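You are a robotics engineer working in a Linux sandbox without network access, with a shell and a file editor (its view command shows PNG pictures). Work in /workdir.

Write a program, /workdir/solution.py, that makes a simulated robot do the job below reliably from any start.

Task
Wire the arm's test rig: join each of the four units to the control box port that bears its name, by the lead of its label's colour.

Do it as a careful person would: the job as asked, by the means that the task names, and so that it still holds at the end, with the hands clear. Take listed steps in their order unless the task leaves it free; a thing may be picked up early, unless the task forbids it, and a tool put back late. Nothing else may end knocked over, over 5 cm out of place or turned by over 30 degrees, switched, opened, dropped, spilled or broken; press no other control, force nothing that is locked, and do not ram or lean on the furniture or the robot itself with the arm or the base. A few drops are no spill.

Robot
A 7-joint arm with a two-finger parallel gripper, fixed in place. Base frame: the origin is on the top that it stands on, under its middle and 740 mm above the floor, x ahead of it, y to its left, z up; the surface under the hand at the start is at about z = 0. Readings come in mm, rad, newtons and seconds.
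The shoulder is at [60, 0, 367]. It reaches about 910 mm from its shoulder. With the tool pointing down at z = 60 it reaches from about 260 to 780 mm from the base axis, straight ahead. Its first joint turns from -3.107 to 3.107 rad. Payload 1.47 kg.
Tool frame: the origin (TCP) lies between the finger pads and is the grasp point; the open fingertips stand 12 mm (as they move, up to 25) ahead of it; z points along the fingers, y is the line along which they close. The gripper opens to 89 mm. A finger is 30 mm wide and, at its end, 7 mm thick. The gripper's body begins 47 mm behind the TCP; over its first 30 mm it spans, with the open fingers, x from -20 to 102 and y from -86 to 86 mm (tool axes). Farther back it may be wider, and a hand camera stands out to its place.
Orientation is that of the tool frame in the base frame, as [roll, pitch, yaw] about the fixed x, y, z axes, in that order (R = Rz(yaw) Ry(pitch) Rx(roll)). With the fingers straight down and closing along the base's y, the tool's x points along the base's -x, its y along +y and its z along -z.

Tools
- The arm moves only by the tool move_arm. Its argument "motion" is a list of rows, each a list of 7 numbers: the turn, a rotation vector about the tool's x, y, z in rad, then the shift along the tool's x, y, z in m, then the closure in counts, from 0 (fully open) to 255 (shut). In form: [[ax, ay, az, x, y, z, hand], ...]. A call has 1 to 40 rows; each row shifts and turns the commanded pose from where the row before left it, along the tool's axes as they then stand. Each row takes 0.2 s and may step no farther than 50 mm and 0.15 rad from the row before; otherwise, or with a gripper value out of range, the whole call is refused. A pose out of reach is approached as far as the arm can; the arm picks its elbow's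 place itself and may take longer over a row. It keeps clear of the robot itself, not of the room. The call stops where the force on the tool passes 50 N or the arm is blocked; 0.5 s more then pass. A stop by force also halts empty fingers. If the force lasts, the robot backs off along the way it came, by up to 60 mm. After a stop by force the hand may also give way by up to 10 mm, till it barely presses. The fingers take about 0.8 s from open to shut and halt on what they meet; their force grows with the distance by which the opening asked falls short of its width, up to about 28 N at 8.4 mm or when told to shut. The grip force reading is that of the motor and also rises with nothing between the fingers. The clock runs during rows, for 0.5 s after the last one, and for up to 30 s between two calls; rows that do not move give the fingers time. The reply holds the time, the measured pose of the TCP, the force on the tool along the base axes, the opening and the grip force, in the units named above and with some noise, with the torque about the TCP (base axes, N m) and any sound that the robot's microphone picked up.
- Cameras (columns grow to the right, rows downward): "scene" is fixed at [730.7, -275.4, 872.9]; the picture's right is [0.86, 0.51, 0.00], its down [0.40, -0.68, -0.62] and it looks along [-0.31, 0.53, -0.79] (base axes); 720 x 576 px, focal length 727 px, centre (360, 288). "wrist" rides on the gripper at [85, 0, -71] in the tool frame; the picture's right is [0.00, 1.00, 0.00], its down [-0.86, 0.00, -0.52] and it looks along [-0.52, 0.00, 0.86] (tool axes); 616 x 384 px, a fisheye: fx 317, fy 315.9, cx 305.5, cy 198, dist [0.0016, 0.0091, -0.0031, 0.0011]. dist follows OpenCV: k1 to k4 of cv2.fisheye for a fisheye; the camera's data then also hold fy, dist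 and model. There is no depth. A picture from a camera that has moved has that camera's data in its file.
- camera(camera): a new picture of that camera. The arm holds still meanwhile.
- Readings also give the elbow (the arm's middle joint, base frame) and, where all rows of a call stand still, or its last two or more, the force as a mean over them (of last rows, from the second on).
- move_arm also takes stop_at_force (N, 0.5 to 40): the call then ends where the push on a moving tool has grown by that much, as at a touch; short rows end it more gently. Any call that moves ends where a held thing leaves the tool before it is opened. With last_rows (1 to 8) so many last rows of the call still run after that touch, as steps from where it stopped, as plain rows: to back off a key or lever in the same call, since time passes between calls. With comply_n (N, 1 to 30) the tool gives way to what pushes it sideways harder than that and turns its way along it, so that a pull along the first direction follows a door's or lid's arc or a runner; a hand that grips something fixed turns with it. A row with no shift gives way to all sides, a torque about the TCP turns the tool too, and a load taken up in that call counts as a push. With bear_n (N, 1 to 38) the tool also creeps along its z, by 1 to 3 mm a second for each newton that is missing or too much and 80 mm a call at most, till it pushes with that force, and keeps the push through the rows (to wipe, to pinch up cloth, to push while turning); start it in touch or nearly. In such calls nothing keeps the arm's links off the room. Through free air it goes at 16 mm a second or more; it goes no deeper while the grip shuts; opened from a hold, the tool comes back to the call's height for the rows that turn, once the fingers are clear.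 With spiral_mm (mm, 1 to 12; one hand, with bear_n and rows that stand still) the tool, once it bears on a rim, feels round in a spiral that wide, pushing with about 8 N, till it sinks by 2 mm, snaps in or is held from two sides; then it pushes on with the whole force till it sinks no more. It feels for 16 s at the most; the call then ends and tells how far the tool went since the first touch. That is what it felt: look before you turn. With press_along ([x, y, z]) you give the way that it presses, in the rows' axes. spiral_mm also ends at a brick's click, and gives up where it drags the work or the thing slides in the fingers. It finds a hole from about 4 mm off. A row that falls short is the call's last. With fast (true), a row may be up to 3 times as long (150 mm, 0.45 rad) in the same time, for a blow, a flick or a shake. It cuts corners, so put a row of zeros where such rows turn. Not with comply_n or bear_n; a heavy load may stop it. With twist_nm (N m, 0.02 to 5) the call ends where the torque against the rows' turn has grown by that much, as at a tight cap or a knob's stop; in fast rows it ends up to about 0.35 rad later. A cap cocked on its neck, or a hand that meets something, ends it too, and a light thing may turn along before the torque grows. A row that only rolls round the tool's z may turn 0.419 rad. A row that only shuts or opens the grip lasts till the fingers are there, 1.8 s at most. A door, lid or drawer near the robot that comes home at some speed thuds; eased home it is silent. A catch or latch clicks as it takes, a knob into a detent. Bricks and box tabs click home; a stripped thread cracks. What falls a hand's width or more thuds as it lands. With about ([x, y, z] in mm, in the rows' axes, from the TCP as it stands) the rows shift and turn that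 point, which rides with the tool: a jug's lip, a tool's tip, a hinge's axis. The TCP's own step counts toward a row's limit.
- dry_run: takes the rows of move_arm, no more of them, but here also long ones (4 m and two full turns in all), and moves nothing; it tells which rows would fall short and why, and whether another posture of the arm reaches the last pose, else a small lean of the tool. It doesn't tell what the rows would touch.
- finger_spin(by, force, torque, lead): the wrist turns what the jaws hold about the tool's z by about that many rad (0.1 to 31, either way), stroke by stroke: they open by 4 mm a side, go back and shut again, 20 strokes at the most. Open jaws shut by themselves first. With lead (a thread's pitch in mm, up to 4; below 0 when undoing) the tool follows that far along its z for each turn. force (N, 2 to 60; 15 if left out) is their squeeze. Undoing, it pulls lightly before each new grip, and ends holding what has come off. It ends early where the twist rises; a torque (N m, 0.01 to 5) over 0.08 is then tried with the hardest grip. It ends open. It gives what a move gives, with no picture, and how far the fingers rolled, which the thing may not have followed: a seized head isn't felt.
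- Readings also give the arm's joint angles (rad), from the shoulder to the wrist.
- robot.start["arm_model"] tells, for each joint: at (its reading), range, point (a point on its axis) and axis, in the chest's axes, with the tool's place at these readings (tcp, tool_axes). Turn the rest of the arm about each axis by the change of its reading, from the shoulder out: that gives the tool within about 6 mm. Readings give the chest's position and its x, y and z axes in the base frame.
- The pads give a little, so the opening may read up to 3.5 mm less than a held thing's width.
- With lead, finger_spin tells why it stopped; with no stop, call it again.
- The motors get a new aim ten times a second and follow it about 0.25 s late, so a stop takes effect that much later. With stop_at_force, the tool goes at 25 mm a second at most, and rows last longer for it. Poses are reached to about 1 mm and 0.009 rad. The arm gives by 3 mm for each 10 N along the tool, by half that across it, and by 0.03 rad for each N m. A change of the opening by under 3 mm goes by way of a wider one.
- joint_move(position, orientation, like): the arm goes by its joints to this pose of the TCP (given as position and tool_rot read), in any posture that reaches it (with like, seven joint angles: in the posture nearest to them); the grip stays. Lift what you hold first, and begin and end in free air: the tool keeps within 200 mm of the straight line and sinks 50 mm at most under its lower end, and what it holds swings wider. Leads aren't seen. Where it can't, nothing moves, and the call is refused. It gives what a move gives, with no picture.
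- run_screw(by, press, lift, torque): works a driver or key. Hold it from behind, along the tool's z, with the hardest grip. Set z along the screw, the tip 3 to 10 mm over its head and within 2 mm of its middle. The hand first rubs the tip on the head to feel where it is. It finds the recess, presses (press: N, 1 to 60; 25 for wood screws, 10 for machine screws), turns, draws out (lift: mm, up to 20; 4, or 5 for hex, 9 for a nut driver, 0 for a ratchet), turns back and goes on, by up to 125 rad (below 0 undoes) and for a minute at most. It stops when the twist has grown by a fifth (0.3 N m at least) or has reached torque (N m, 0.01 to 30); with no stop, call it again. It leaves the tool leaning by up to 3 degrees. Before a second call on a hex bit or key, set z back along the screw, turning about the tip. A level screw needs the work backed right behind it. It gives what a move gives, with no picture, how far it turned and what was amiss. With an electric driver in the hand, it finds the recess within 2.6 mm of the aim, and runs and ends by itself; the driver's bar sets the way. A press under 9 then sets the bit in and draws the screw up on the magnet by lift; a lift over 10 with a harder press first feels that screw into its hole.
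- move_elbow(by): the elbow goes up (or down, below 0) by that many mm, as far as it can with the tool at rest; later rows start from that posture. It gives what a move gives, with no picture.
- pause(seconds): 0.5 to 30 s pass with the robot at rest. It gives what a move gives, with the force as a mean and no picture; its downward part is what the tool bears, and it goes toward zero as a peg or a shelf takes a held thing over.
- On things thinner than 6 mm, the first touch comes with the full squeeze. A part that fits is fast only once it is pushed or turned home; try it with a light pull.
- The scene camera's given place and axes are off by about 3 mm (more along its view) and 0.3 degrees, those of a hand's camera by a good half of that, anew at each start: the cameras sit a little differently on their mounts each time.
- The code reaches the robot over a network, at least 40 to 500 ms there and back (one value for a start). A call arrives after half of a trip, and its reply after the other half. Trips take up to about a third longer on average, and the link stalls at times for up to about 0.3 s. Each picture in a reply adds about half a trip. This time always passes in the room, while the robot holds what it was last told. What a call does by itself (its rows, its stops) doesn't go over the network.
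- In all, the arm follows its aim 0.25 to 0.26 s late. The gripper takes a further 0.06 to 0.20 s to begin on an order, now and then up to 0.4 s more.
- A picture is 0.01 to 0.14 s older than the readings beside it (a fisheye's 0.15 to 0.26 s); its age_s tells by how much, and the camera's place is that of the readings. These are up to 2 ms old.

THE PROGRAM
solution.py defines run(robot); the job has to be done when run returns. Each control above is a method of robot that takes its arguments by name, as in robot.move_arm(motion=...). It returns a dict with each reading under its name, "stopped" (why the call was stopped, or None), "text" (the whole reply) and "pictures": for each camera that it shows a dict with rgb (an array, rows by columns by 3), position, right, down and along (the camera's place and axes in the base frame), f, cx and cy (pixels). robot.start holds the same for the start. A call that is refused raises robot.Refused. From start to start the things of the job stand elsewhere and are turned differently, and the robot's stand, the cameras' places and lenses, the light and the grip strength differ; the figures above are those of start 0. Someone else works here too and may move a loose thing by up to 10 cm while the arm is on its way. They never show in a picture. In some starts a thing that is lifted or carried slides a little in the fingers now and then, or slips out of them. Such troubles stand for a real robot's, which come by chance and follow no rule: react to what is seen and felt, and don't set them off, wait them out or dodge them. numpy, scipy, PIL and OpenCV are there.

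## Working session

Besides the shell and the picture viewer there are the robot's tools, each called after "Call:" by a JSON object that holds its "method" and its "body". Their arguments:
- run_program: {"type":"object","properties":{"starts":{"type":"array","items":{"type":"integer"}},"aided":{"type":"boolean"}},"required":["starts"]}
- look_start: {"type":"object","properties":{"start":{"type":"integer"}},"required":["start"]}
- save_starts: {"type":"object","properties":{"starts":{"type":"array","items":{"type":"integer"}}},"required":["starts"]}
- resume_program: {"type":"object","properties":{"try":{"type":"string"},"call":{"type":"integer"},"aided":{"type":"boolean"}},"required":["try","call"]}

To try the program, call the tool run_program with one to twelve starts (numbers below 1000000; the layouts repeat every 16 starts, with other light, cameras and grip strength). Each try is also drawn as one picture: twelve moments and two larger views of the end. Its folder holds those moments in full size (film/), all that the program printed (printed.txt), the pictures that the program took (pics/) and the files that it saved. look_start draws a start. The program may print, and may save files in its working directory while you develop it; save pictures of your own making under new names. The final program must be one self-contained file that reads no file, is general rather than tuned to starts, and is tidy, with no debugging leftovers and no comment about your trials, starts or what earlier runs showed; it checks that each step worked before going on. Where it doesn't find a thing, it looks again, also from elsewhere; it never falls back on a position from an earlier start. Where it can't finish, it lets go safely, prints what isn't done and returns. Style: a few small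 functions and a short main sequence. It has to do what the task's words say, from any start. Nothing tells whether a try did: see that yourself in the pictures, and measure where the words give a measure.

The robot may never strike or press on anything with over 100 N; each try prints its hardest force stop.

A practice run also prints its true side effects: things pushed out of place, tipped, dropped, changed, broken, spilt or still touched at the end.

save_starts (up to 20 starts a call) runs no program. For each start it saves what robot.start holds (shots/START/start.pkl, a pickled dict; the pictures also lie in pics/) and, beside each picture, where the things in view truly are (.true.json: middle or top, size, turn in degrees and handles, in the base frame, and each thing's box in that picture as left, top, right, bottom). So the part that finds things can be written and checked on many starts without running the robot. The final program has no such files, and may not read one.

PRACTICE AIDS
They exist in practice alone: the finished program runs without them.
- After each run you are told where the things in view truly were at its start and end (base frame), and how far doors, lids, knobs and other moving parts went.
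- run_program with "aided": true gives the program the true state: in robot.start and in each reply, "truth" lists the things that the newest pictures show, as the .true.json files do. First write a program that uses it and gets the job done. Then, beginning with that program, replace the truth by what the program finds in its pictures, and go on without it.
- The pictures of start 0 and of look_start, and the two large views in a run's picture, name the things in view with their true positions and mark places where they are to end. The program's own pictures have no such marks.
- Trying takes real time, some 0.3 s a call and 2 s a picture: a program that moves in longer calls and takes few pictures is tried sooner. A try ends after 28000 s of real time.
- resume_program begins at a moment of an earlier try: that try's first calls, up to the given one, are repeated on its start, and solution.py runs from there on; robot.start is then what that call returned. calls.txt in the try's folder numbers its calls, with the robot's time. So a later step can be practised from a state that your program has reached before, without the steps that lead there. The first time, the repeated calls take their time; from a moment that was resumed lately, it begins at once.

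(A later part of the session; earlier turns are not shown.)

Call:
{"method": "run_program", "body": {"starts": [0,1,3,4,5,6,11,12]}}

```text
start 0: the program ran to its end; ended at 558 s after 294 calls; force stops 0; side effects: none; picture: runs/017_start0/film.png
truly, at the start (base frame, mm): red lead middle [361.0, 157.0, 4.0]; red plug middle [303.0, 277.0, 8.0], turned -15.0 degrees; red plug middle [390.0, 253.0, 8.0], turned -15.0 degrees; blue lead middle [315.0, 56.0, 4.0]; blue plug middle [264.0, 164.0, 8.0], turned 2.0 degrees; blue plug middle [354.0, 169.0, 8.0], turned 4.0 degrees; yellow lead middle [697.0, 84.0, 3.0]; yellow plug middle [740.0, 198.0, 8.0], turned 1.0 degrees; yellow plug middle [650.0, 196.0, 8.0], turned 1.0 degrees; green lead middle [496.0, 114.0, 3.0]; green plug middle [565.0, 213.0, 8.0], turned -13.0 degrees; green plug middle [478.0, 233.0, 8.0], turned -13.0 degrees
truly, at the end (base frame, mm): red lead middle [328.0, 229.0, 22.0]; red plug middle [195.0, 322.0, 45.0], turned 0.0 degrees; red plug middle [428.0, 322.0, 45.0], turned 0.0 degrees; blue lead middle [336.0, 213.0, 22.0]; blue plug middle [285.0, 321.0, 45.0], turned 0.0 degrees; blue plug middle [384.0, 321.0, 45.0], turned 0.0 degrees; yellow lead middle [564.0, 213.0, 22.0]; yellow plug middle [615.0, 323.0, 45.0], turned 0.0 degrees; yellow plug middle [516.0, 323.0, 45.0], turned 0.0 degrees; green lead middle [589.0, 226.0, 21.0]; green plug middle [705.0, 322.0, 45.0], turned 0.0 degrees; green plug middle [472.0, 322.0, 45.0], turned 0.0 degrees
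truly, parts that move: left wardrobe door turns from 0 (shut) to 100 (open) degrees: 0 at the start, 0 to 0 on the way, 0 at the end
]
   stopped stopped in row 16: the force on the tool changed by as much as was asked; the commanded pose now lies on the r [515.46 306.47  65.  ] [-0.7, -1.3, -0.5]
   pushed 17 1.2 snap [-1.15  0.18 -0.18] [-0.7, -1.3, -0.5] 16.1 471.5 roll 0.001 0.0
      look [-0.22 -0.77 -1.18] 476.1 [0.518, 0.49, -0.021, 2.091, 0.572, 0.489, 1.573] [219.4, 86.2, 601.8]
      seat yellow 2.5 0.83
      look [-0.64 -0.96 -0.98] 483.8 [0.274, -0.162, -0.253, 2.445, 0.288, 0.867, 1.401] [65.1, -12.4, 665.0]
      fit yellow [731.57 201.39] 35.1 [(0.74, 1), (0.74, 4)]
step 483.8 yellow [731.57 201.39] 35 -165 0 0.74
   dry every row is in reach
   hold 0
      look [-0.4  -1.07 -0.76] 491.2 [0.473, 0.806, -0.267, 1.484, 0.476, 0.646, 2.491] [284.4, 97.2, 532.2]
      fit yellow [731.34 201.41] 34.3 [(0.86, 4), (0.76, 0)]
      look [-0.15 -1.05 -1.06] 496.3 [0.456, 0.948, -0.229, 1.459, 0.52, 0.531, 2.466] [307.6, 106.4, 497.5]
      fit yellow [731.76 201.02] 33.4 [(0.86, 4), (0.8, 0)]
   crowding 0 [0, 0, 0]
   stopped stopped in row 8: the force on the tool changed by as much as was asked; the commanded pose now lies on the ro [722.65 194.95  27.24] [0.1, 0.6, 1.1]
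   down [ 0.45  0.24 -0.45] [0.1, 0.6, 1.1]
   shut 15.7 28.2 [-0.4, -0.2, 1.0]
      look [-0.48 -0.7  -0.88] 517.9 [0.367, 0.831, 0.063, 1.656, 0.403, 0.576, 1.644] [295.2, 91.9, 523.5]
      held 0.85 [0.83 0.83] 0.4 [-10.9    0.    19.94]
   aim [-17.64   0.3    0.58]
   stopped stopped in row 16: the force on the tool changed by as much as was asked; the commanded pose now lies on the r [614.62 308.    65.12] [-0.6, -0.6, 0.6]
   pushed 17 0.5 snap [-0.54 -0.    0.18] [-0.6, -0.6, 0.6] 15.7 526.3 roll -0.003 0.0
      look [-0.79 -0.94 -1.07] 530.4 [0.38, 0.723, 0.03, 1.682, 0.386, 0.661, 1.674] [273.9, 87.0, 550.4]
      seat yellow 1.5 0.83
      look [-0.64 -0.79 -1.06] 536.2 [0.243, 0.798, 0.096, 1.522, 0.466, 0.754, 1.545] [298.1, 64.0, 534.1]
      seat green 1.5 0.74
      seat yellow 1.5 0.77
      look [-0.15 -0.81 -0.91] 541.4 [0.253, 0.4, 0.225, 2.217, 0.682, 0.44, 1.415] [211.8, 52.8, 617.2]
      seat yellow 2.5 0.79
      seat green 0.5 0.78
      look [-0.95 -1.09 -0.86] 546.3 [0.262, 0.227, 0.342, 2.484, 0.878, 0.335, 1.339] [164.6, 48.7, 640.5]
      seat red 1.0 0.77
      seat blue 1.0 0.82
      look [-0.27 -0.78 -0.97] 551.5 [0.442, -0.066, 0.621, 2.836, 1.55, 0.222, 1.133] [69.5, 38.3, 660.7]
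      seat blue 1.5 0.76
      seat red 0.5 0.75
All four leads are plugged in.
END 557.4

start 1: the program ran to its end; ended at 472 s after 284 calls; force stops 0; side effects: none; picture: runs/017_start1/film.png
truly, at the start (base frame, mm): red lead middle [397.0, 133.0, 3.0]; red plug middle [334.0, 236.0, 8.0], turned 10.0 degrees; red plug middle [422.0, 251.0, 8.0], turned 10.0 degrees; blue lead middle [298.0, 48.0, 3.0]; blue plug middle [204.0, 123.0, 8.0], turned 29.0 degrees; blue plug middle [283.0, 167.0, 8.0], turned 29.0 degrees; yellow lead middle [673.0, 124.0, 3.0]; yellow plug middle [741.0, 225.0, 8.0], turned -12.0 degrees; yellow plug middle [653.0, 243.0, 8.0], turned -12.0 degrees; green lead middle [543.0, 131.0, 3.0]; green plug middle [588.0, 243.0, 8.0], turned 0.0 degrees; green plug middle [498.0, 243.0, 8.0], turned 0.0 degrees
truly, at the end (base frame, mm): red lead middle [311.0, 225.0, 22.0]; red plug middle [195.0, 322.0, 45.0], turned 0.0 degrees; red plug middle [428.0, 322.0, 45.0], turned 0.0 degrees; blue lead middle [336.0, 213.0, 23.0]; blue plug middle [285.0, 321.0, 45.0], turned 0.0 degrees; blue plug middle [384.0, 320.0, 45.0], turned 0.0 degrees; yellow lead middle [564.0, 214.0, 22.0]; yellow plug middle [615.0, 323.0, 45.0], turned 0.0 degrees; yellow plug middle [516.0, 323.0, 45.0], turned 0.0 degrees; green lead middle [588.0, 225.0, 24.0]; green plug middle [705.0, 322.0, 45.0], turned 0.0 degrees; green plug middle [472.0, 322.0, 45.0], turned 0.0 degrees
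opped stopped in row 17: the force on the tool changed by as much as was asked; the commanded pose now lies on the r [517.07 309.99  64.73] [-0.1, -1.8, 0.5]
   pushed 17 0.2 snap [-0.23 -0.22  0.14] [-0.1, -1.8, 0.5] 16.1 398.6 roll -0.003 0.0
      look [ 1.41  1.05 -1.51] 402.6 [0.471, 0.49, 0.03, 2.091, 0.513, 0.48, 1.618] [225.5, 84.9, 600.4]
      seat yellow 1.0 0.84
      look [ 1.03  1.24 -1.65] 408.9 [0.208, -0.155, -0.185, 2.445, 0.311, 0.867, 1.395] [67.3, -9.3, 664.6]
      fit yellow [736.37 226.38] 40.6 [(0.77, 4), (0.75, 1)]
step 408.9 yellow [736.37 226.38] 41 -165 0 0.77
   dry every row is in reach
   hold 0
      look [ 1.22  0.85 -1.36] 415.2 [0.447, 0.836, -0.206, 1.417, 0.417, 0.677, 2.459] [291.1, 97.9, 527.6]
      fit yellow [737.03 227.56] 42.9 [(0.87, 4), (0.77, 0)]
      look [ 1.12  1.27 -1.38] 419.8 [0.417, 0.988, -0.162, 1.367, 0.445, 0.578, 2.389] [312.0, 102.8, 483.2]
      fit yellow [737.02 227.68] 42.6 [(0.86, 4), (0.8, 0)]
   crowding 0 [0, 0, 0]
   stopped stopped in row 8: the force on the tool changed by as much as was asked; the commanded pose now lies on the ro [729.72 220.17  27.12] [-1.0, 0.5, 0.3]
   down [ 1.14  0.24 -0.57] [-1.0, 0.5, 0.3]
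   shut 16.2 28.0 [-0.1, 0.1, 0.8]
      look [ 1.31  1.38 -1.22] 438.2 [0.349, 0.836, 0.086, 1.656, 0.361, 0.567, 1.676] [295.4, 94.3, 521.7]
      held 0.83 [ 1.61 -0.81] -0.4 [-11.42   0.    19.62]
   aim [-17.84   0.37   0.86]
   stopped stopped in row 16: the force on the tool changed by as much as was asked; the commanded pose now lies on the r [616.61 310.88  65.08] [-0.5, -0.8, -0.2]
   pushed 17 -1.2 snap [ 1.16 -0.81  0.46] [-0.5, -0.8, -0.2] 16.2 445.4 roll 0.004 0.0
      look [ 0.98  1.06 -1.25] 448.9 [0.351, 0.721, 0.063, 1.688, 0.358, 0.658, 1.693] [278.1, 85.1, 554.4]
      seat yellow 1.5 0.83
      look [ 1.04  1.17 -1.48] 453.8 [0.222, 0.799, 0.126, 1.515, 0.435, 0.754, 1.567] [300.7, 59.3, 535.1]
      seat green 1.0 0.75
      seat yellow 1.5 0.78
      look [ 1.3   1.16 -1.38] 458.3 [0.216, 0.403, 0.264, 2.224, 0.66, 0.428, 1.431] [214.6, 46.4, 615.9]
      seat yellow 2.0 0.79
      seat green 1.0 0.77
      look [ 1.06  1.07 -1.47] 462.4 [0.211, 0.225, 0.391, 2.492, 0.876, 0.325, 1.333] [167.8, 43.1, 638.4]
      seat red 1.0 0.78
      seat blue 0.5 0.82
      look [ 1.19  0.9  -1.53] 466.9 [0.393, -0.094, 0.665, 2.848, 1.517, 0.248, 1.168] [60.6, 36.0, 661.6]
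      seat blue 1.5 0.74
      seat red 1.5 0.76
All four leads are plugged in.
END 472.1

start 3: the program ran to its end; ended at 538 s after 281 calls; force stops 0; side effects: none; picture: runs/017_start3/film.png
truly, at the start (base frame, mm): red lead middle [338.0, 149.0, 4.0]; red plug middle [356.0, 269.0, 8.0], turned -32.0 degrees; red plug middle [434.0, 222.0, 8.0], turned -31.0 degrees; blue lead middle [287.0, 157.0, 4.0]; blue plug middle [210.0, 250.0, 8.0], turned 17.0 degrees; blue plug middle [298.0, 275.0, 8.0], turned 18.0 degrees; yellow lead middle [632.0, 95.0, 3.0]; yellow plug middle [729.0, 167.0, 8.0], turned -32.0 degrees; yellow plug middle [653.0, 215.0, 8.0], turned -32.0 degrees; green lead middle [514.0, 122.0, 3.0]; green plug middle [581.0, 225.0, 8.0], turned -12.0 degrees; green plug middle [492.0, 240.0, 8.0], turned -10.0 degrees
truly, at the end (base frame, mm): red lead middle [312.0, 225.0, 22.0]; red plug middle [195.0, 322.0, 45.0], turned 0.0 degrees; red plug middle [428.0, 322.0, 45.0], turned 0.0 degrees; blue lead middle [318.0, 219.0, 22.0]; blue plug middle [285.0, 321.0, 45.0], turned 0.0 degrees; blue plug middle [384.0, 320.0, 45.0], turned 0.0 degrees; yellow lead middle [564.0, 213.0, 24.0]; yellow plug middle [615.0, 323.0, 45.0], turned 0.0 degrees; yellow plug middle [516.0, 323.0, 45.0], turned 0.0 degrees; green lead middle [588.0, 226.0, 21.0]; green plug middle [705.0, 322.0, 45.0], turned 0.0 degrees; green plug middle [472.0, 322.0, 45.0], turned 0.0 degrees
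truly, parts that move: left wardrobe door turns from 0 (shut) to 100 (open) degrees: 0 at the start, 0 to 0 on the way, 0 at the end

   stopped stopped in row 16: the force on the tool changed by as much as was asked; the commanded pose now lies on the r [516.71 307.64  65.24] [-0.8, -0.4, 0.1]
   pushed 17 0.2 snap [-0.16  0.18  0.57] [-0.8, -0.4, 0.1] 15.8 457.0 roll 0.003 0.0
      look [-0.04 -1.19 -1.03] 461.4 [0.527, 0.497, -0.028, 2.073, 0.548, 0.503, 1.602] [222.3, 91.9, 599.8]
      seat yellow 1.5 0.82
      look [ 0.09 -1.07 -1.07] 468.8 [0.271, -0.154, -0.253, 2.44, 0.297, 0.869, 1.393] [68.5, -8.1, 664.7]
      fit yellow [725.01 173.22] 25.4 [(0.75, 4), (0.73, 1)]
step 468.8 yellow [725.01 173.22] 25 -165 0 0.75
   dry every row is in reach
   hold 0
      look [ 0.46 -1.38 -0.77] 475.7 [0.503, 0.764, -0.318, 1.576, 0.457, 0.593, 2.649] [279.8, 99.5, 544.5]
      fit yellow [725.5  173.75] 26.6 [(0.85, 4), (0.76, 0)]
      look [ 0.33 -1.11 -0.81] 480.4 [0.452, 0.911, -0.239, 1.548, 0.524, 0.463, 2.564] [301.1, 104.1, 505.7]
      fit yellow [725.53 173.52] 26.6 [(0.86, 4), (0.81, 0)]
   crowding 0 [0, 0, 0]
   stopped stopped in row 8: the force on the tool changed by as much as was asked; the commanded pose now lies on the ro [715.03 167.79  27.49] [-0.2, -0.8, 1.1]
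   down [-0.25 -0.6  -0.2 ] [-0.2, -0.8, 1.1]
   shut 16.2 28.3 [0.4, -0.6, 0.3]
      look [ 0.3  -1.15 -1.2 ] 499.7 [0.353, 0.838, 0.084, 1.648, 0.368, 0.574, 1.672] [295.1, 89.4, 525.6]
      held 0.85 [0.   0.81] 0.4 [-11.82  -0.    20.19]
   aim [-18.43   0.27   0.51]
   stopped stopped in row 17: the force on the tool changed by as much as was asked; the commanded pose now lies on the r [615.6  307.75  64.9 ] [0.7, 0.3, -1.4]
   pushed 17 0.2 snap [-0.23  0.35 -0.29] [0.7, 0.3, -1.4] 16.2 506.6 roll 0.005 0.0
      look [ 0.35 -1.19 -0.92] 510.9 [0.353, 0.717, 0.059, 1.686, 0.363, 0.66, 1.689] [276.9, 82.9, 553.5]
      seat yellow 1.5 0.82
      look [ 0.19 -0.86 -0.9 ] 516.5 [0.232, 0.805, 0.119, 1.51, 0.429, 0.754, 1.567] [302.5, 65.0, 530.6]
      seat green 1.5 0.72
      seat yellow 1.5 0.77
      look [ 0.11 -0.82 -0.69] 521.6 [0.22, 0.401, 0.255, 2.22, 0.658, 0.438, 1.433] [215.5, 46.8, 619.2]
      seat yellow 2.0 0.78
      seat green 1.0 0.77
      look [ 0.3  -0.93 -1.29] 526.5 [0.223, 0.232, 0.379, 2.484, 0.869, 0.326, 1.342] [170.4, 42.6, 639.1]
      seat red 2.5 0.76
      seat blue 1.5 0.81
      look [ 0.06 -1.53 -1.18] 531.6 [0.398, -0.087, 0.654, 2.847, 1.541, 0.246, 1.131] [61.6, 35.2, 663.3]
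      seat blue 1.0 0.75
      seat red 1.0 0.76
All four leads are plugged in.
END 538.1

start 4: the program ran to its end; ended at 520 s after 306 calls; force stops 0; side effects: none; picture: runs/017_start4/film.png
truly, at the start (base frame, mm): red lead middle [383.0, 100.0, 4.0]; red plug middle [327.0, 210.0, 8.0], turned 7.0 degrees; red plug middle [417.0, 215.0, 8.0], turned 5.0 degrees; blue lead middle [257.0, 111.0, 3.0]; blue plug middle [181.0, 203.0, 8.0], turned 17.0 degrees; blue plug middle [267.0, 230.0, 8.0], turned 17.0 degrees; yellow lead middle [734.0, 165.0, 3.0]; yellow plug middle [787.0, 274.0, 8.0], turned -4.0 degrees; yellow plug middle [697.0, 280.0, 8.0], turned -4.0 degrees; green lead middle [401.0, 152.0, 3.0]; green plug middle [461.0, 257.0, 8.0], turned -7.0 degrees; green plug middle [372.0, 268.0, 8.0], turned -8.0 degrees
truly, at the end (base frame, mm): red lead middle [312.0, 225.0, 24.0]; red plug middle [195.0, 322.0, 45.0], turned 1.0 degrees; red plug middle [428.0, 322.0, 45.0], turned 0.0 degrees; blue lead middle [336.0, 213.0, 22.0]; blue plug middle [285.0, 321.0, 45.0], turned 0.0 degrees; blue plug middle [384.0, 321.0, 45.0], turned 0.0 degrees; yellow lead middle [564.0, 213.0, 23.0]; yellow plug middle [615.0, 323.0, 45.0], turned 0.0 degrees; yellow plug middle [516.0, 323.0, 45.0], turned 0.0 degrees; green lead middle [588.0, 226.0, 21.0]; green plug middle [705.0, 322.0, 45.0], turned 0.0 degrees; green plug middle [472.0, 322.0, 45.0], turned 0.0 degrees
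truly, parts that move: left wardrobe door turns from 0 (shut) to 100 (open) degrees: 0 at the start, 0 to 0 on the way, 0 at the end
opped stopped in row 16: the force on the tool changed by as much as was asked; the commanded pose now lies on the r [515.58 308.69  64.95] [-0.8, -0.3, -0.8]
   pushed 17 0.4 snap [-0.37  0.23  0.26] [-0.8, -0.3, -0.8] 16.1 445.9 roll 0.003 0.0
      look [-0.32  1.24 -1.31] 449.4 [0.525, 0.487, -0.023, 2.093, 0.562, 0.489, 1.585] [216.6, 92.2, 600.9]
      seat yellow 1.0 0.82
      look [-0.42  1.05 -1.18] 455.8 [0.274, -0.161, -0.246, 2.449, 0.286, 0.862, 1.412] [67.5, -10.6, 662.1]
      fit yellow [769.16 229.57] 31.4 [(0.75, 4), (0.74, 1)]
step 455.8 yellow [769.16 229.57] 31 -165 0 0.75
   dry every row is in reach
   hold 0
      look [-0.54  1.21 -1.13] 462.4 [0.478, 0.967, -0.291, 1.208, 0.45, 0.75, 2.642] [305.0, 108.4, 492.7]
      fit yellow [768.97 230.33] 29.4 [(0.86, 4), (0.76, 0)]
      look [-0.36  1.38 -1.07] 467.1 [0.476, 1.11, -0.278, 1.168, 0.473, 0.649, 2.663] [321.2, 118.1, 449.7]
      fit yellow [768.89 230.39] 29.1 [(0.86, 4), (0.79, 0)]
   crowding 0 [0, 0, 0]
   stopped stopped in row 8: the force on the tool changed by as much as was asked; the commanded pose now lies on the ro [759.64 226.18  27.33] [-0.1, -0.3, 0.7]
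   down [ 0.76  1.37 -0.36] [-0.1, -0.3, 0.7]
   shut 16.0 27.5 [-0.1, -0.4, 1.0]
      look [-0.34  0.95 -1.49] 487.7 [0.372, 0.84, 0.061, 1.644, 0.386, 0.583, 1.665] [296.5, 95.1, 522.9]
      held 0.83 [0.79 0.  ] 0.0 [-10.08   0.    20.03]
   aim [-18.01   0.33   0.28]
   stopped stopped in row 15: the force on the tool changed by as much as was asked; the commanded pose now lies on the r [614.96 310.45  65.01] [-2.1, 0.2, -1.1]
   pushed 17 0.7 snap [-0.71 -0.16 -0.02] [-2.1, 0.2, -1.1] 16.0 492.7 roll 0.005 0.0
      look [-0.62  1.25 -1.22] 496.2 [0.365, 0.723, 0.044, 1.677, 0.38, 0.661, 1.672] [278.3, 83.6, 552.4]
      seat yellow 1.5 0.82
      look [-0.63  1.3  -1.23] 501.2 [0.244, 0.796, 0.101, 1.525, 0.456, 0.749, 1.562] [299.0, 65.6, 532.8]
      seat green 1.5 0.71
      seat yellow 1.5 0.77
      look [-0.35  1.31 -1.34] 505.8 [0.246, 0.391, 0.229, 2.225, 0.668, 0.442, 1.429] [210.4, 48.9, 619.7]
      seat yellow 2.0 0.78
      seat green 1.0 0.78
      look [-0.53  1.3  -1.43] 509.9 [0.251, 0.23, 0.349, 2.487, 0.878, 0.328, 1.333] [168.6, 46.8, 642.9]
      seat red 1.5 0.77
      seat blue 1.0 0.81
      look [-0.56  0.81 -1.46] 514.5 [0.414, -0.075, 0.634, 2.843, 1.569, 0.237, 1.093] [64.1, 39.4, 662.1]
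      seat blue 1.5 0.75
      seat red 2.0 0.75
All four leads are plugged in.
END 519.7

start 5: the program ran to its end; ended at 501 s after 312 calls; force stops 0; side effects: none; picture: runs/017_start5/film.png
truly, at the start (base frame, mm): red lead middle [342.0, 169.0, 3.0]; red plug middle [297.0, 281.0, 8.0], turned 0.0 degrees; red plug middle [387.0, 281.0, 8.0], turned 0.0 degrees; blue lead middle [245.0, 96.0, 3.0]; blue plug middle [172.0, 190.0, 8.0], turned 18.0 degrees; blue plug middle [257.0, 215.0, 8.0], turned 10.0 degrees; yellow lead middle [638.0, 95.0, 3.0]; yellow plug middle [711.0, 190.0, 8.0], turned -16.0 degrees; yellow plug middle [625.0, 216.0, 8.0], turned -16.0 degrees; green lead middle [517.0, 99.0, 3.0]; green plug middle [556.0, 215.0, 8.0], turned 3.0 degrees; green plug middle [467.0, 209.0, 8.0], turned 4.0 degrees
truly, at the end (base frame, mm): red lead middle [311.0, 225.0, 22.0]; red plug middle [195.0, 322.0, 45.0], turned 0.0 degrees; red plug middle [428.0, 322.0, 45.0], turned 0.0 degrees; blue lead middle [335.0, 213.0, 23.0]; blue plug middle [285.0, 321.0, 45.0], turned 0.0 degrees; blue plug middle [384.0, 321.0, 45.0], turned 0.0 degrees; yellow lead middle [563.0, 213.0, 22.0]; yellow plug middle [615.0, 323.0, 45.0], turned 0.0 degrees; yellow plug middle [516.0, 323.0, 45.0], turned 0.0 degrees; green lead middle [589.0, 225.0, 22.0]; green plug middle [705.0, 322.0, 45.0], turned 0.0 degrees; green plug middle [472.0, 322.0, 45.0], turned 0.0 degrees
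0
   stopped stopped in row 14: the force on the tool changed by as much as was asked; the commanded pose now lies on the r [517.64 311.2   64.78] [0.7, -0.6, -0.3]
   pushed 27 -2.0 snap [ 1.97 -0.83 -2.37] [0.7, -0.6, -0.3] 15.7 429.0 roll 0.002 0.0
      look [ 1.05  0.45 -1.31] 432.6 [0.52, 0.492, -0.01, 2.075, 0.478, 0.499, 1.672] [221.8, 90.5, 600.7]
      seat yellow 2.0 0.85
      look [ 1.02  0.26 -1.51] 438.9 [0.244, -0.155, -0.222, 2.443, 0.304, 0.867, 1.398] [70.9, -9.3, 666.2]
      fit yellow [708.79 192.54] 40.0 [(0.77, 4), (0.74, 1)]
step 438.9 yellow [708.79 192.54] 40 -165 0 0.77
   dry every row is in reach
   hold 0
      look [ 1.36  0.49 -1.02] 444.6 [0.445, 0.721, -0.22, 1.621, 0.464, 0.599, 2.379] [272.2, 91.4, 552.2]
      fit yellow [709.03 193.11] 40.0 [(0.86, 4), (0.77, 0)]
      look [ 1.05  0.39 -1.28] 448.9 [0.419, 0.873, -0.175, 1.588, 0.511, 0.478, 2.33] [297.7, 93.9, 513.9]
      fit yellow [708.51 193.  ] 39.4 [(0.86, 4), (0.8, 0)]
   crowding 0 [0, 0, 0]
   stopped stopped in row 8: the force on the tool changed by as much as was asked; the commanded pose now lies on the ro [700.55 184.89  27.02] [-0.2, -0.2, 0.4]
   down [ 0.89 -0.82 -0.67] [-0.2, -0.2, 0.4]
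   shut 16.0 27.6 [-0.2, -1.4, -0.1]
      look [ 1.4   0.57 -1.3 ] 469.9 [0.363, 0.838, 0.07, 1.649, 0.389, 0.578, 1.656] [295.8, 94.9, 522.9]
      held 0.84 [2.45 0.82] 0.4 [-11.23  -0.    19.82]
   aim [-17.68  -0.25   0.47]
   stopped stopped in row 16: the force on the tool changed by as much as was asked; the commanded pose now lies on the r [616.4  309.47  64.9 ] [-0.5, -0.2, -0.3]
   pushed 17 -0.0 snap [ 0.02 -0.55  0.07] [-0.5, -0.2, -0.3] 16.0 475.0 roll 0.005 0.0
      look [ 1.34  0.86 -1.48] 478.4 [0.372, 0.721, 0.04, 1.681, 0.377, 0.667, 1.688] [276.9, 85.8, 553.6]
      seat yellow 1.0 0.82
      look [ 1.43  0.47 -1.82] 483.1 [0.241, 0.792, 0.103, 1.527, 0.454, 0.75, 1.56] [295.5, 63.1, 533.0]
      seat green 2.0 0.72
      seat yellow 1.5 0.78
      look [ 1.08  0.55 -1.49] 487.6 [0.243, 0.4, 0.234, 2.218, 0.667, 0.442, 1.422] [214.6, 51.0, 616.2]
      seat yellow 2.5 0.79
      seat green 1.0 0.78
      look [ 1.27  0.74 -1.31] 491.6 [0.244, 0.225, 0.356, 2.489, 0.88, 0.332, 1.326] [165.2, 44.6, 642.0]
      seat red 1.0 0.78
      seat blue 1.0 0.79
      look [ 1.43  0.59 -1.56] 496.1 [0.438, -0.096, 0.634, 2.854, 1.548, 0.241, 1.15] [58.6, 35.1, 662.9]
      seat blue 1.0 0.74
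      seat red 1.0 0.76
All four leads are plugged in.
END 501.2

start 6: the program ran to its end; ended at 494 s after 304 calls; force stops 0; side effects: none; picture: runs/017_start6/film.png
truly, at the start (base frame, mm): red lead middle [54.0, -422.0, 4.0]; red plug middle [127.0, -325.0, 8.0], turned -59.0 degrees; red plug middle [173.0, -403.0, 8.0], turned -59.0 degrees; blue lead middle [75.0, -221.0, 3.0]; blue plug middle [189.0, -185.0, 8.0], turned -95.0 degrees; blue plug middle [182.0, -275.0, 8.0], turned -95.0 degrees; yellow lead middle [-40.0, -688.0, 3.0]; yellow plug middle [76.0, -722.0, 8.0], turned -84.0 degrees; yellow plug middle [68.0, -632.0, 8.0], turned -84.0 degrees; green lead middle [73.0, -534.0, 5.0]; green plug middle [197.0, -553.0, 8.0], turned -56.0 degrees; green plug middle [147.0, -479.0, 8.0], turned -56.0 degrees
truly, at the end (base frame, mm): red lead middle [137.0, -338.0, 27.0]; red plug middle [222.0, -195.0, 45.0], turned -89.0 degrees; red plug middle [221.0, -429.0, 45.0], turned -89.0 degrees; blue lead middle [115.0, -344.0, 22.0]; blue plug middle [221.0, -285.0, 45.0], turned -90.0 degrees; yellow lead middle [112.0, -565.0, 28.0]; yellow plug middle [223.0, -615.0, 45.0], turned -90.0 degrees; green lead middle [143.0, -560.0, 33.0]; green plug middle [222.0, -705.0, 45.0], turned -91.0 degrees; green plug middle [222.0, -472.0, 45.0], turned -90.0 degrees
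force on the tool changed by as much as was asked; the commanded pose now lies on the r [ 207.07 -515.07   64.89] [-0.5, -1.0, -3.6]
   pushed 17 0.9 snap [-0.86  0.29 -0.38] [-0.5, -1.0, -3.6] 16.2 419.6 roll 0.002 0.0
      look [-0.96  0.95 -1.17] 423.0 [-1.457, 0.513, 0.042, 2.023, 0.457, 0.618, 1.344] [82.5, -188.0, 596.7]
      seat yellow 1.5 0.81
      look [-0.18  1.09 -1.23] 429.8 [-1.983, -0.237, -0.031, 2.501, 0.267, 1.005, 0.97] [67.3, 17.1, 663.6]
      fit yellow [  82.44 -715.37] -59.4 [(0.76, 4), (0.76, 1)]
step 429.8 yellow [  82.44 -715.37] -59 -165 0 0.76
   dry every row is in reach
   hold 0
      look [-0.83  1.01 -1.01] 436.7 [-1.545, 0.857, -0.049, 1.363, 0.286, 0.7, 2.405] [64.2, -256.5, 520.1]
      fit yellow [  82.51 -714.85] -56.3 [(0.85, 4), (0.76, 0)]
      look [-0.64  0.89 -1.24] 441.1 [-1.557, 1.0, -0.026, 1.325, 0.314, 0.609, 2.318] [59.4, -276.4, 480.5]
      fit yellow [  82.17 -714.46] -56.6 [(0.85, 4), (0.79, 0)]
   crowding 0 [0, 0, 0]
   stopped stopped in row 8: the force on the tool changed by as much as was asked; the commanded pose now lies on the ro [  76.56 -705.51   27.26] [0.3, 0.1, -0.5]
   down [ 0.71 -0.62 -0.43] [0.3, 0.1, -0.5]
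   shut 15.9 25.1 [0.1, 0.1, 0.4]
      look [-0.7   1.17 -1.05] 459.8 [-1.648, 0.902, 0.262, 1.546, 0.119, 0.689, 1.566] [51.5, -264.5, 507.5]
      held 0.85 [0.8 0. ] 0.0 [-10.41   0.    19.96]
   aim [-17.95  -0.27  -0.02]
   stopped stopped in row 17: the force on the tool changed by as much as was asked; the commanded pose now lies on the r [ 208.3  -614.33   65.25] [-0.9, 1.2, -1.0]
   pushed 17 1.0 snap [-0.95  0.04  0.28] [-0.9, 1.2, -1.0] 15.9 467.0 roll 0.01 0.0
      look [-0.76  0.9  -1.09] 470.6 [-1.648, 0.798, 0.239, 1.56, 0.154, 0.782, 1.557] [53.0, -243.4, 536.4]
      seat yellow 1.5 0.82
      look [-0.87  1.15 -0.84] 475.3 [-1.714, 0.935, 0.279, 1.295, 0.216, 0.932, 1.466] [38.4, -264.4, 498.4]
      seat green 1.5 0.71
      seat yellow 1.5 0.75
      look [-0.58  0.93 -0.87] 479.8 [-1.894, 0.469, 0.429, 2.131, 0.379, 0.588, 1.316] [24.8, -171.4, 605.8]
      seat yellow 1.5 0.78
      seat green 0.5 0.79
      look [-0.87  1.21 -1.06] 483.9 [-1.963, 0.255, 0.517, 2.457, 0.597, 0.494, 1.147] [38.7, -118.5, 639.4]
      seat red 3.5 0.75
      seat blue 1.0 0.81
      look [-0.4   0.84 -1.16] 488.4 [-1.972, -0.265, 0.693, 2.957, 1.176, 0.609, 0.791] [104.1, 18.7, 660.7]
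      seat blue 0.5 0.73
      seat red 1.0 0.72
All four leads are plugged in.
END 493.9

start 11: the program ran to its end; ended at 532 s after 299 calls; force stops 0; side effects: none; picture: runs/017_start11/film.png
truly, at the start (base frame, mm): red lead middle [426.0, -6.0, 3.0]; red plug middle [355.0, 92.0, 8.0], turned 14.0 degrees; red plug middle [442.0, 114.0, 8.0], turned 14.0 degrees; blue lead middle [239.0, -45.0, 3.0]; blue plug middle [178.0, 58.0, 8.0], turned 9.0 degrees; blue plug middle [267.0, 72.0, 8.0], turned 9.0 degrees; yellow lead middle [642.0, 34.0, 3.0]; yellow plug middle [716.0, 131.0, 8.0], turned -15.0 degrees; yellow plug middle [629.0, 154.0, 8.0], turned -16.0 degrees; green lead middle [584.0, 68.0, 4.0]; green plug middle [574.0, 188.0, 8.0], turned 25.0 degrees; green plug middle [495.0, 150.0, 8.0], turned 26.0 degrees
truly, at the end (base frame, mm): red lead middle [311.0, 125.0, 22.0]; red plug middle [195.0, 222.0, 45.0], turned 0.0 degrees; red plug middle [428.0, 222.0, 45.0], turned 0.0 degrees; blue lead middle [336.0, 113.0, 23.0]; blue plug middle [285.0, 221.0, 45.0], turned 0.0 degrees; blue plug middle [384.0, 221.0, 45.0], turned 0.0 degrees; yellow lead middle [557.0, 128.0, 25.0]; yellow plug middle [516.0, 223.0, 45.0], turned 0.0 degrees; yellow plug middle [615.0, 223.0, 45.0], turned 0.0 degrees; green lead middle [588.0, 126.0, 20.0]; green plug middle [705.0, 222.0, 45.0], turned 0.0 degrees; green plug middle [472.0, 222.0, 45.0], turned 0.0 degrees
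truly, parts that move: left wardrobe door turns from 0 (shut) to 100 (open) degrees: 0 at the start, 0 to 0 on the way, 0 at the end
5: the force on the tool changed by as much as was asked; the commanded pose now lies on the r [615.83 208.27  69.51] [-1.6, -1.4, 0.0]
   pushed 17 3.0 snap [-3.05 -0.06  0.9 ] [-1.6, -1.4, 0.0] 15.8 442.4 roll 0.003 0.0
      look [ 0.44  1.32 -1.09] 446.0 [0.082, 0.641, 0.176, 1.817, 0.269, 0.653, 1.581] [276.3, 26.1, 569.3]
      seat yellow 1.0 0.82
      look [ 0.4   1.21 -1.25] 452.5 [-0.113, -0.113, -0.12, 2.388, 0.295, 0.949, 1.159] [79.5, -6.3, 664.6]
      fit yellow [ 776.19 -116.56] -47.1 [(0.57, 4), (0.48, 0)]
step 452.5 yellow [ 776.19 -116.56] -47 -66 1 0.57
   dry every row is in reach
   hold 4
      look [ 0.66  1.25 -1.18] 459.7 [-0.037, 0.916, -0.108, 1.251, -0.138, 0.773, 0.819] [322.3, -14.0, 504.6]
      fit yellow [ 778.37 -117.06] -46.6 [(0.87, 4), (0.7, 0)]
      look [ 0.81  1.28 -1.49] 464.4 [-0.04, 1.061, -0.115, 1.223, -0.141, 0.648, 0.824] [342.3, -17.4, 462.4]
      fit yellow [ 778.44 -117.03] -46.3 [(0.89, 4), (0.72, 0)]
   crowding 0 [0, 0, 0]
   stopped stopped in row 8: the force on the tool changed by as much as was asked; the commanded pose now lies on the ro [ 771.11 -108.72   27.01] [-0.6, -0.1, 0.1]
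   down [ 0.59  0.03 -0.68] [-0.6, -0.1, 0.1]
   shut 16.1 27.7 [-0.4, -0.3, 0.2]
      look [ 0.58  1.43 -0.92] 493.5 [-0.51, 0.764, 0.754, 2.189, -0.609, 0.38, -0.92] [279.6, -78.4, 551.8]
      held 0.84 [0.   2.58] 2.5 [-11.15   0.    19.61]
   aim [-17.77   0.25   0.17]
   stopped stopped in row 14: the force on the tool changed by as much as was asked; the commanded pose now lies on the r [516.88 210.33  65.18] [0.3, -0.9, 1.4]
   pushed 17 0.4 snap [-0.37 -0.25  0.57] [0.3, -0.9, 1.4] 16.1 499.2 roll -0.005 -0.0
      look [ 0.29  1.31 -1.09] 503.3 [-0.731, 0.651, 0.923, 2.25, -0.499, 0.49, -1.051] [241.6, -102.7, 583.0]
      seat yellow 1.5 0.86
      look [ 0.45  1.3  -1.01] 514.3 [-0.066, 0.756, 0.276, 1.627, 0.309, 0.752, 1.48] [300.2, -2.2, 544.6]
      seat green 0.5 0.72
      seat yellow 1.5 0.78
      look [ 0.58  1.09 -1.61] 518.8 [-0.202, 0.337, 0.459, 2.332, 0.553, 0.476, 1.309] [201.2, -8.7, 629.1]
      seat yellow 2.0 0.79
      seat green 0.5 0.77
      look [ 0.74  1.73 -1.36] 522.8 [-0.239, 0.136, 0.592, 2.616, 0.845, 0.398, 1.129] [146.8, 9.6, 652.9]
      seat red 1.0 0.78
      seat blue 0.5 0.82
      look [ 0.63  1.15 -1.24] 527.0 [-0.082, -0.312, 0.777, 2.979, 1.391, 0.531, 0.983] [9.0, 43.3, 656.9]
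      seat blue 0.5 0.82
      seat red 1.0 0.8
All four leads are plugged in.
END 531.9

start 12: the program ran to its end; ended at 445 s after 247 calls; force stops 0; side effects: none; picture: runs/017_start12/film.png
truly, at the start (base frame, mm): red lead middle [353.0, 154.0, 3.0]; red plug middle [298.0, 262.0, 8.0], turned 5.0 degrees; red plug middle [387.0, 270.0, 8.0], turned 5.0 degrees; blue lead middle [301.0, 35.0, 3.0]; blue plug middle [258.0, 146.0, 8.0], turned -1.0 degrees; blue plug middle [348.0, 144.0, 8.0], turned -1.0 degrees; yellow lead middle [687.0, 110.0, 3.0]; yellow plug middle [709.0, 229.0, 8.0], turned 12.0 degrees; yellow plug middle [621.0, 211.0, 8.0], turned 12.0 degrees; green lead middle [505.0, 105.0, 3.0]; green plug middle [534.0, 223.0, 8.0], turned 8.0 degrees; green plug middle [445.0, 210.0, 8.0], turned 8.0 degrees
truly, at the end (base frame, mm): red lead middle [311.0, 225.0, 21.0]; red plug middle [195.0, 322.0, 45.0], turned 0.0 degrees; red plug middle [428.0, 322.0, 45.0], turned -1.0 degrees; blue lead middle [336.0, 213.0, 23.0]; blue plug middle [285.0, 321.0, 45.0], turned 0.0 degrees; blue plug middle [384.0, 321.0, 45.0], turned 0.0 degrees; yellow lead middle [564.0, 214.0, 22.0]; yellow plug middle [615.0, 323.0, 45.0], turned 0.0 degrees; yellow plug middle [516.0, 323.0, 45.0], turned 0.0 degrees; green lead middle [588.0, 225.0, 22.0]; green plug middle [705.0, 322.0, 45.0], turned 0.0 degrees; green plug middle [472.0, 322.0, 45.0], turned 0.0 degrees
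8]
   stopped stopped in row 16: the force on the tool changed by as much as was asked; the commanded pose now lies on the r [515.88 310.01  65.12] [0.1, -1.0, -0.5]
   pushed 17 0.1 snap [-0.14  0.16  0.18] [0.1, -1.0, -0.5] 15.9 363.0 roll 0.006 0.0
      look [-0.61  1.57 -1.35] 367.0 [0.518, 0.497, -0.016, 2.077, 0.546, 0.494, 1.606] [221.6, 92.6, 598.8]
      seat yellow 1.5 0.83
      look [-0.34  1.61 -1.34] 373.8 [0.262, -0.161, -0.234, 2.449, 0.295, 0.862, 1.408] [67.2, -13.3, 665.0]
      fit yellow [705.34 235.24] 48.6 [(0.77, 4), (0.73, 1)]
step 373.8 yellow [705.34 235.24] 49 -165 0 0.77
   dry every row is in reach
   hold 0
      look [-0.29  1.89 -1.26] 380.3 [0.468, 0.763, -0.199, 1.538, 0.459, 0.654, 2.29] [278.7, 97.8, 542.9]
      fit yellow [705.32 235.06] 50.0 [(0.86, 4), (0.77, 0)]
      look [-0.31  1.97 -0.85] 385.1 [0.435, 0.904, -0.147, 1.515, 0.504, 0.538, 2.218] [300.1, 102.1, 505.7]
      fit yellow [705.21 234.72] 49.4 [(0.87, 4), (0.81, 0)]
   crowding 0 [0, 0, 0]
   stopped stopped in row 8: the force on the tool changed by as much as was asked; the commanded pose now lies on the ro [698.89 226.77  27.45] [0.0, -1.1, 0.6]
   down [ 1.13  0.76 -0.24] [0.0, -1.1, 0.6]
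   shut 16.0 28.1 [0.7, -0.1, 1.6]
      look [-0.6   1.87 -1.48] 404.4 [0.382, 0.84, 0.045, 1.639, 0.414, 0.59, 1.646] [296.4, 96.7, 525.1]
      held 0.83 [0.   1.59] 0.8 [-10.15  -0.    20.25]
   aim [-18.71  -0.16  -0.23]
   stopped stopped in row 16: the force on the tool changed by as much as was asked; the commanded pose now lies on the r [614.5  311.97  64.62] [0.6, -0.8, -2.2]
   pushed 17 0.3 snap [-0.31  0.64 -0.63] [0.6, -0.8, -2.2] 16.0 415.3 roll 0.011 0.0
      look [-0.44  1.56 -1.25] 419.3 [0.391, 0.723, 0.017, 1.677, 0.4, 0.675, 1.672] [274.6, 90.9, 551.9]
      seat yellow 1.5 0.83
      look [-0.49  1.95 -1.43] 424.6 [0.257, 0.798, 0.079, 1.515, 0.478, 0.763, 1.546] [297.0, 66.7, 535.3]
      seat green 1.0 0.72
      seat yellow 2.0 0.77
      look [-0.18  1.93 -1.17] 429.7 [0.269, 0.401, 0.206, 2.208, 0.688, 0.45, 1.408] [213.7, 52.9, 618.6]
      seat yellow 2.0 0.8
      seat green 1.5 0.76
      look [-0.42  1.69 -1.31] 434.1 [0.281, 0.218, 0.326, 2.494, 0.901, 0.332, 1.325] [163.6, 47.6, 645.6]
      seat red 1.5 0.76
      seat blue 1.5 0.81
      look [-0.48  1.42 -1.26] 439.1 [0.464, -0.084, 0.59, 2.841, 1.513, 0.236, 1.166] [64.8, 35.2, 663.4]
      seat blue 0.5 0.77
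      seat red 1.5 0.76
All four leads are plugged in.
END 444.6
```

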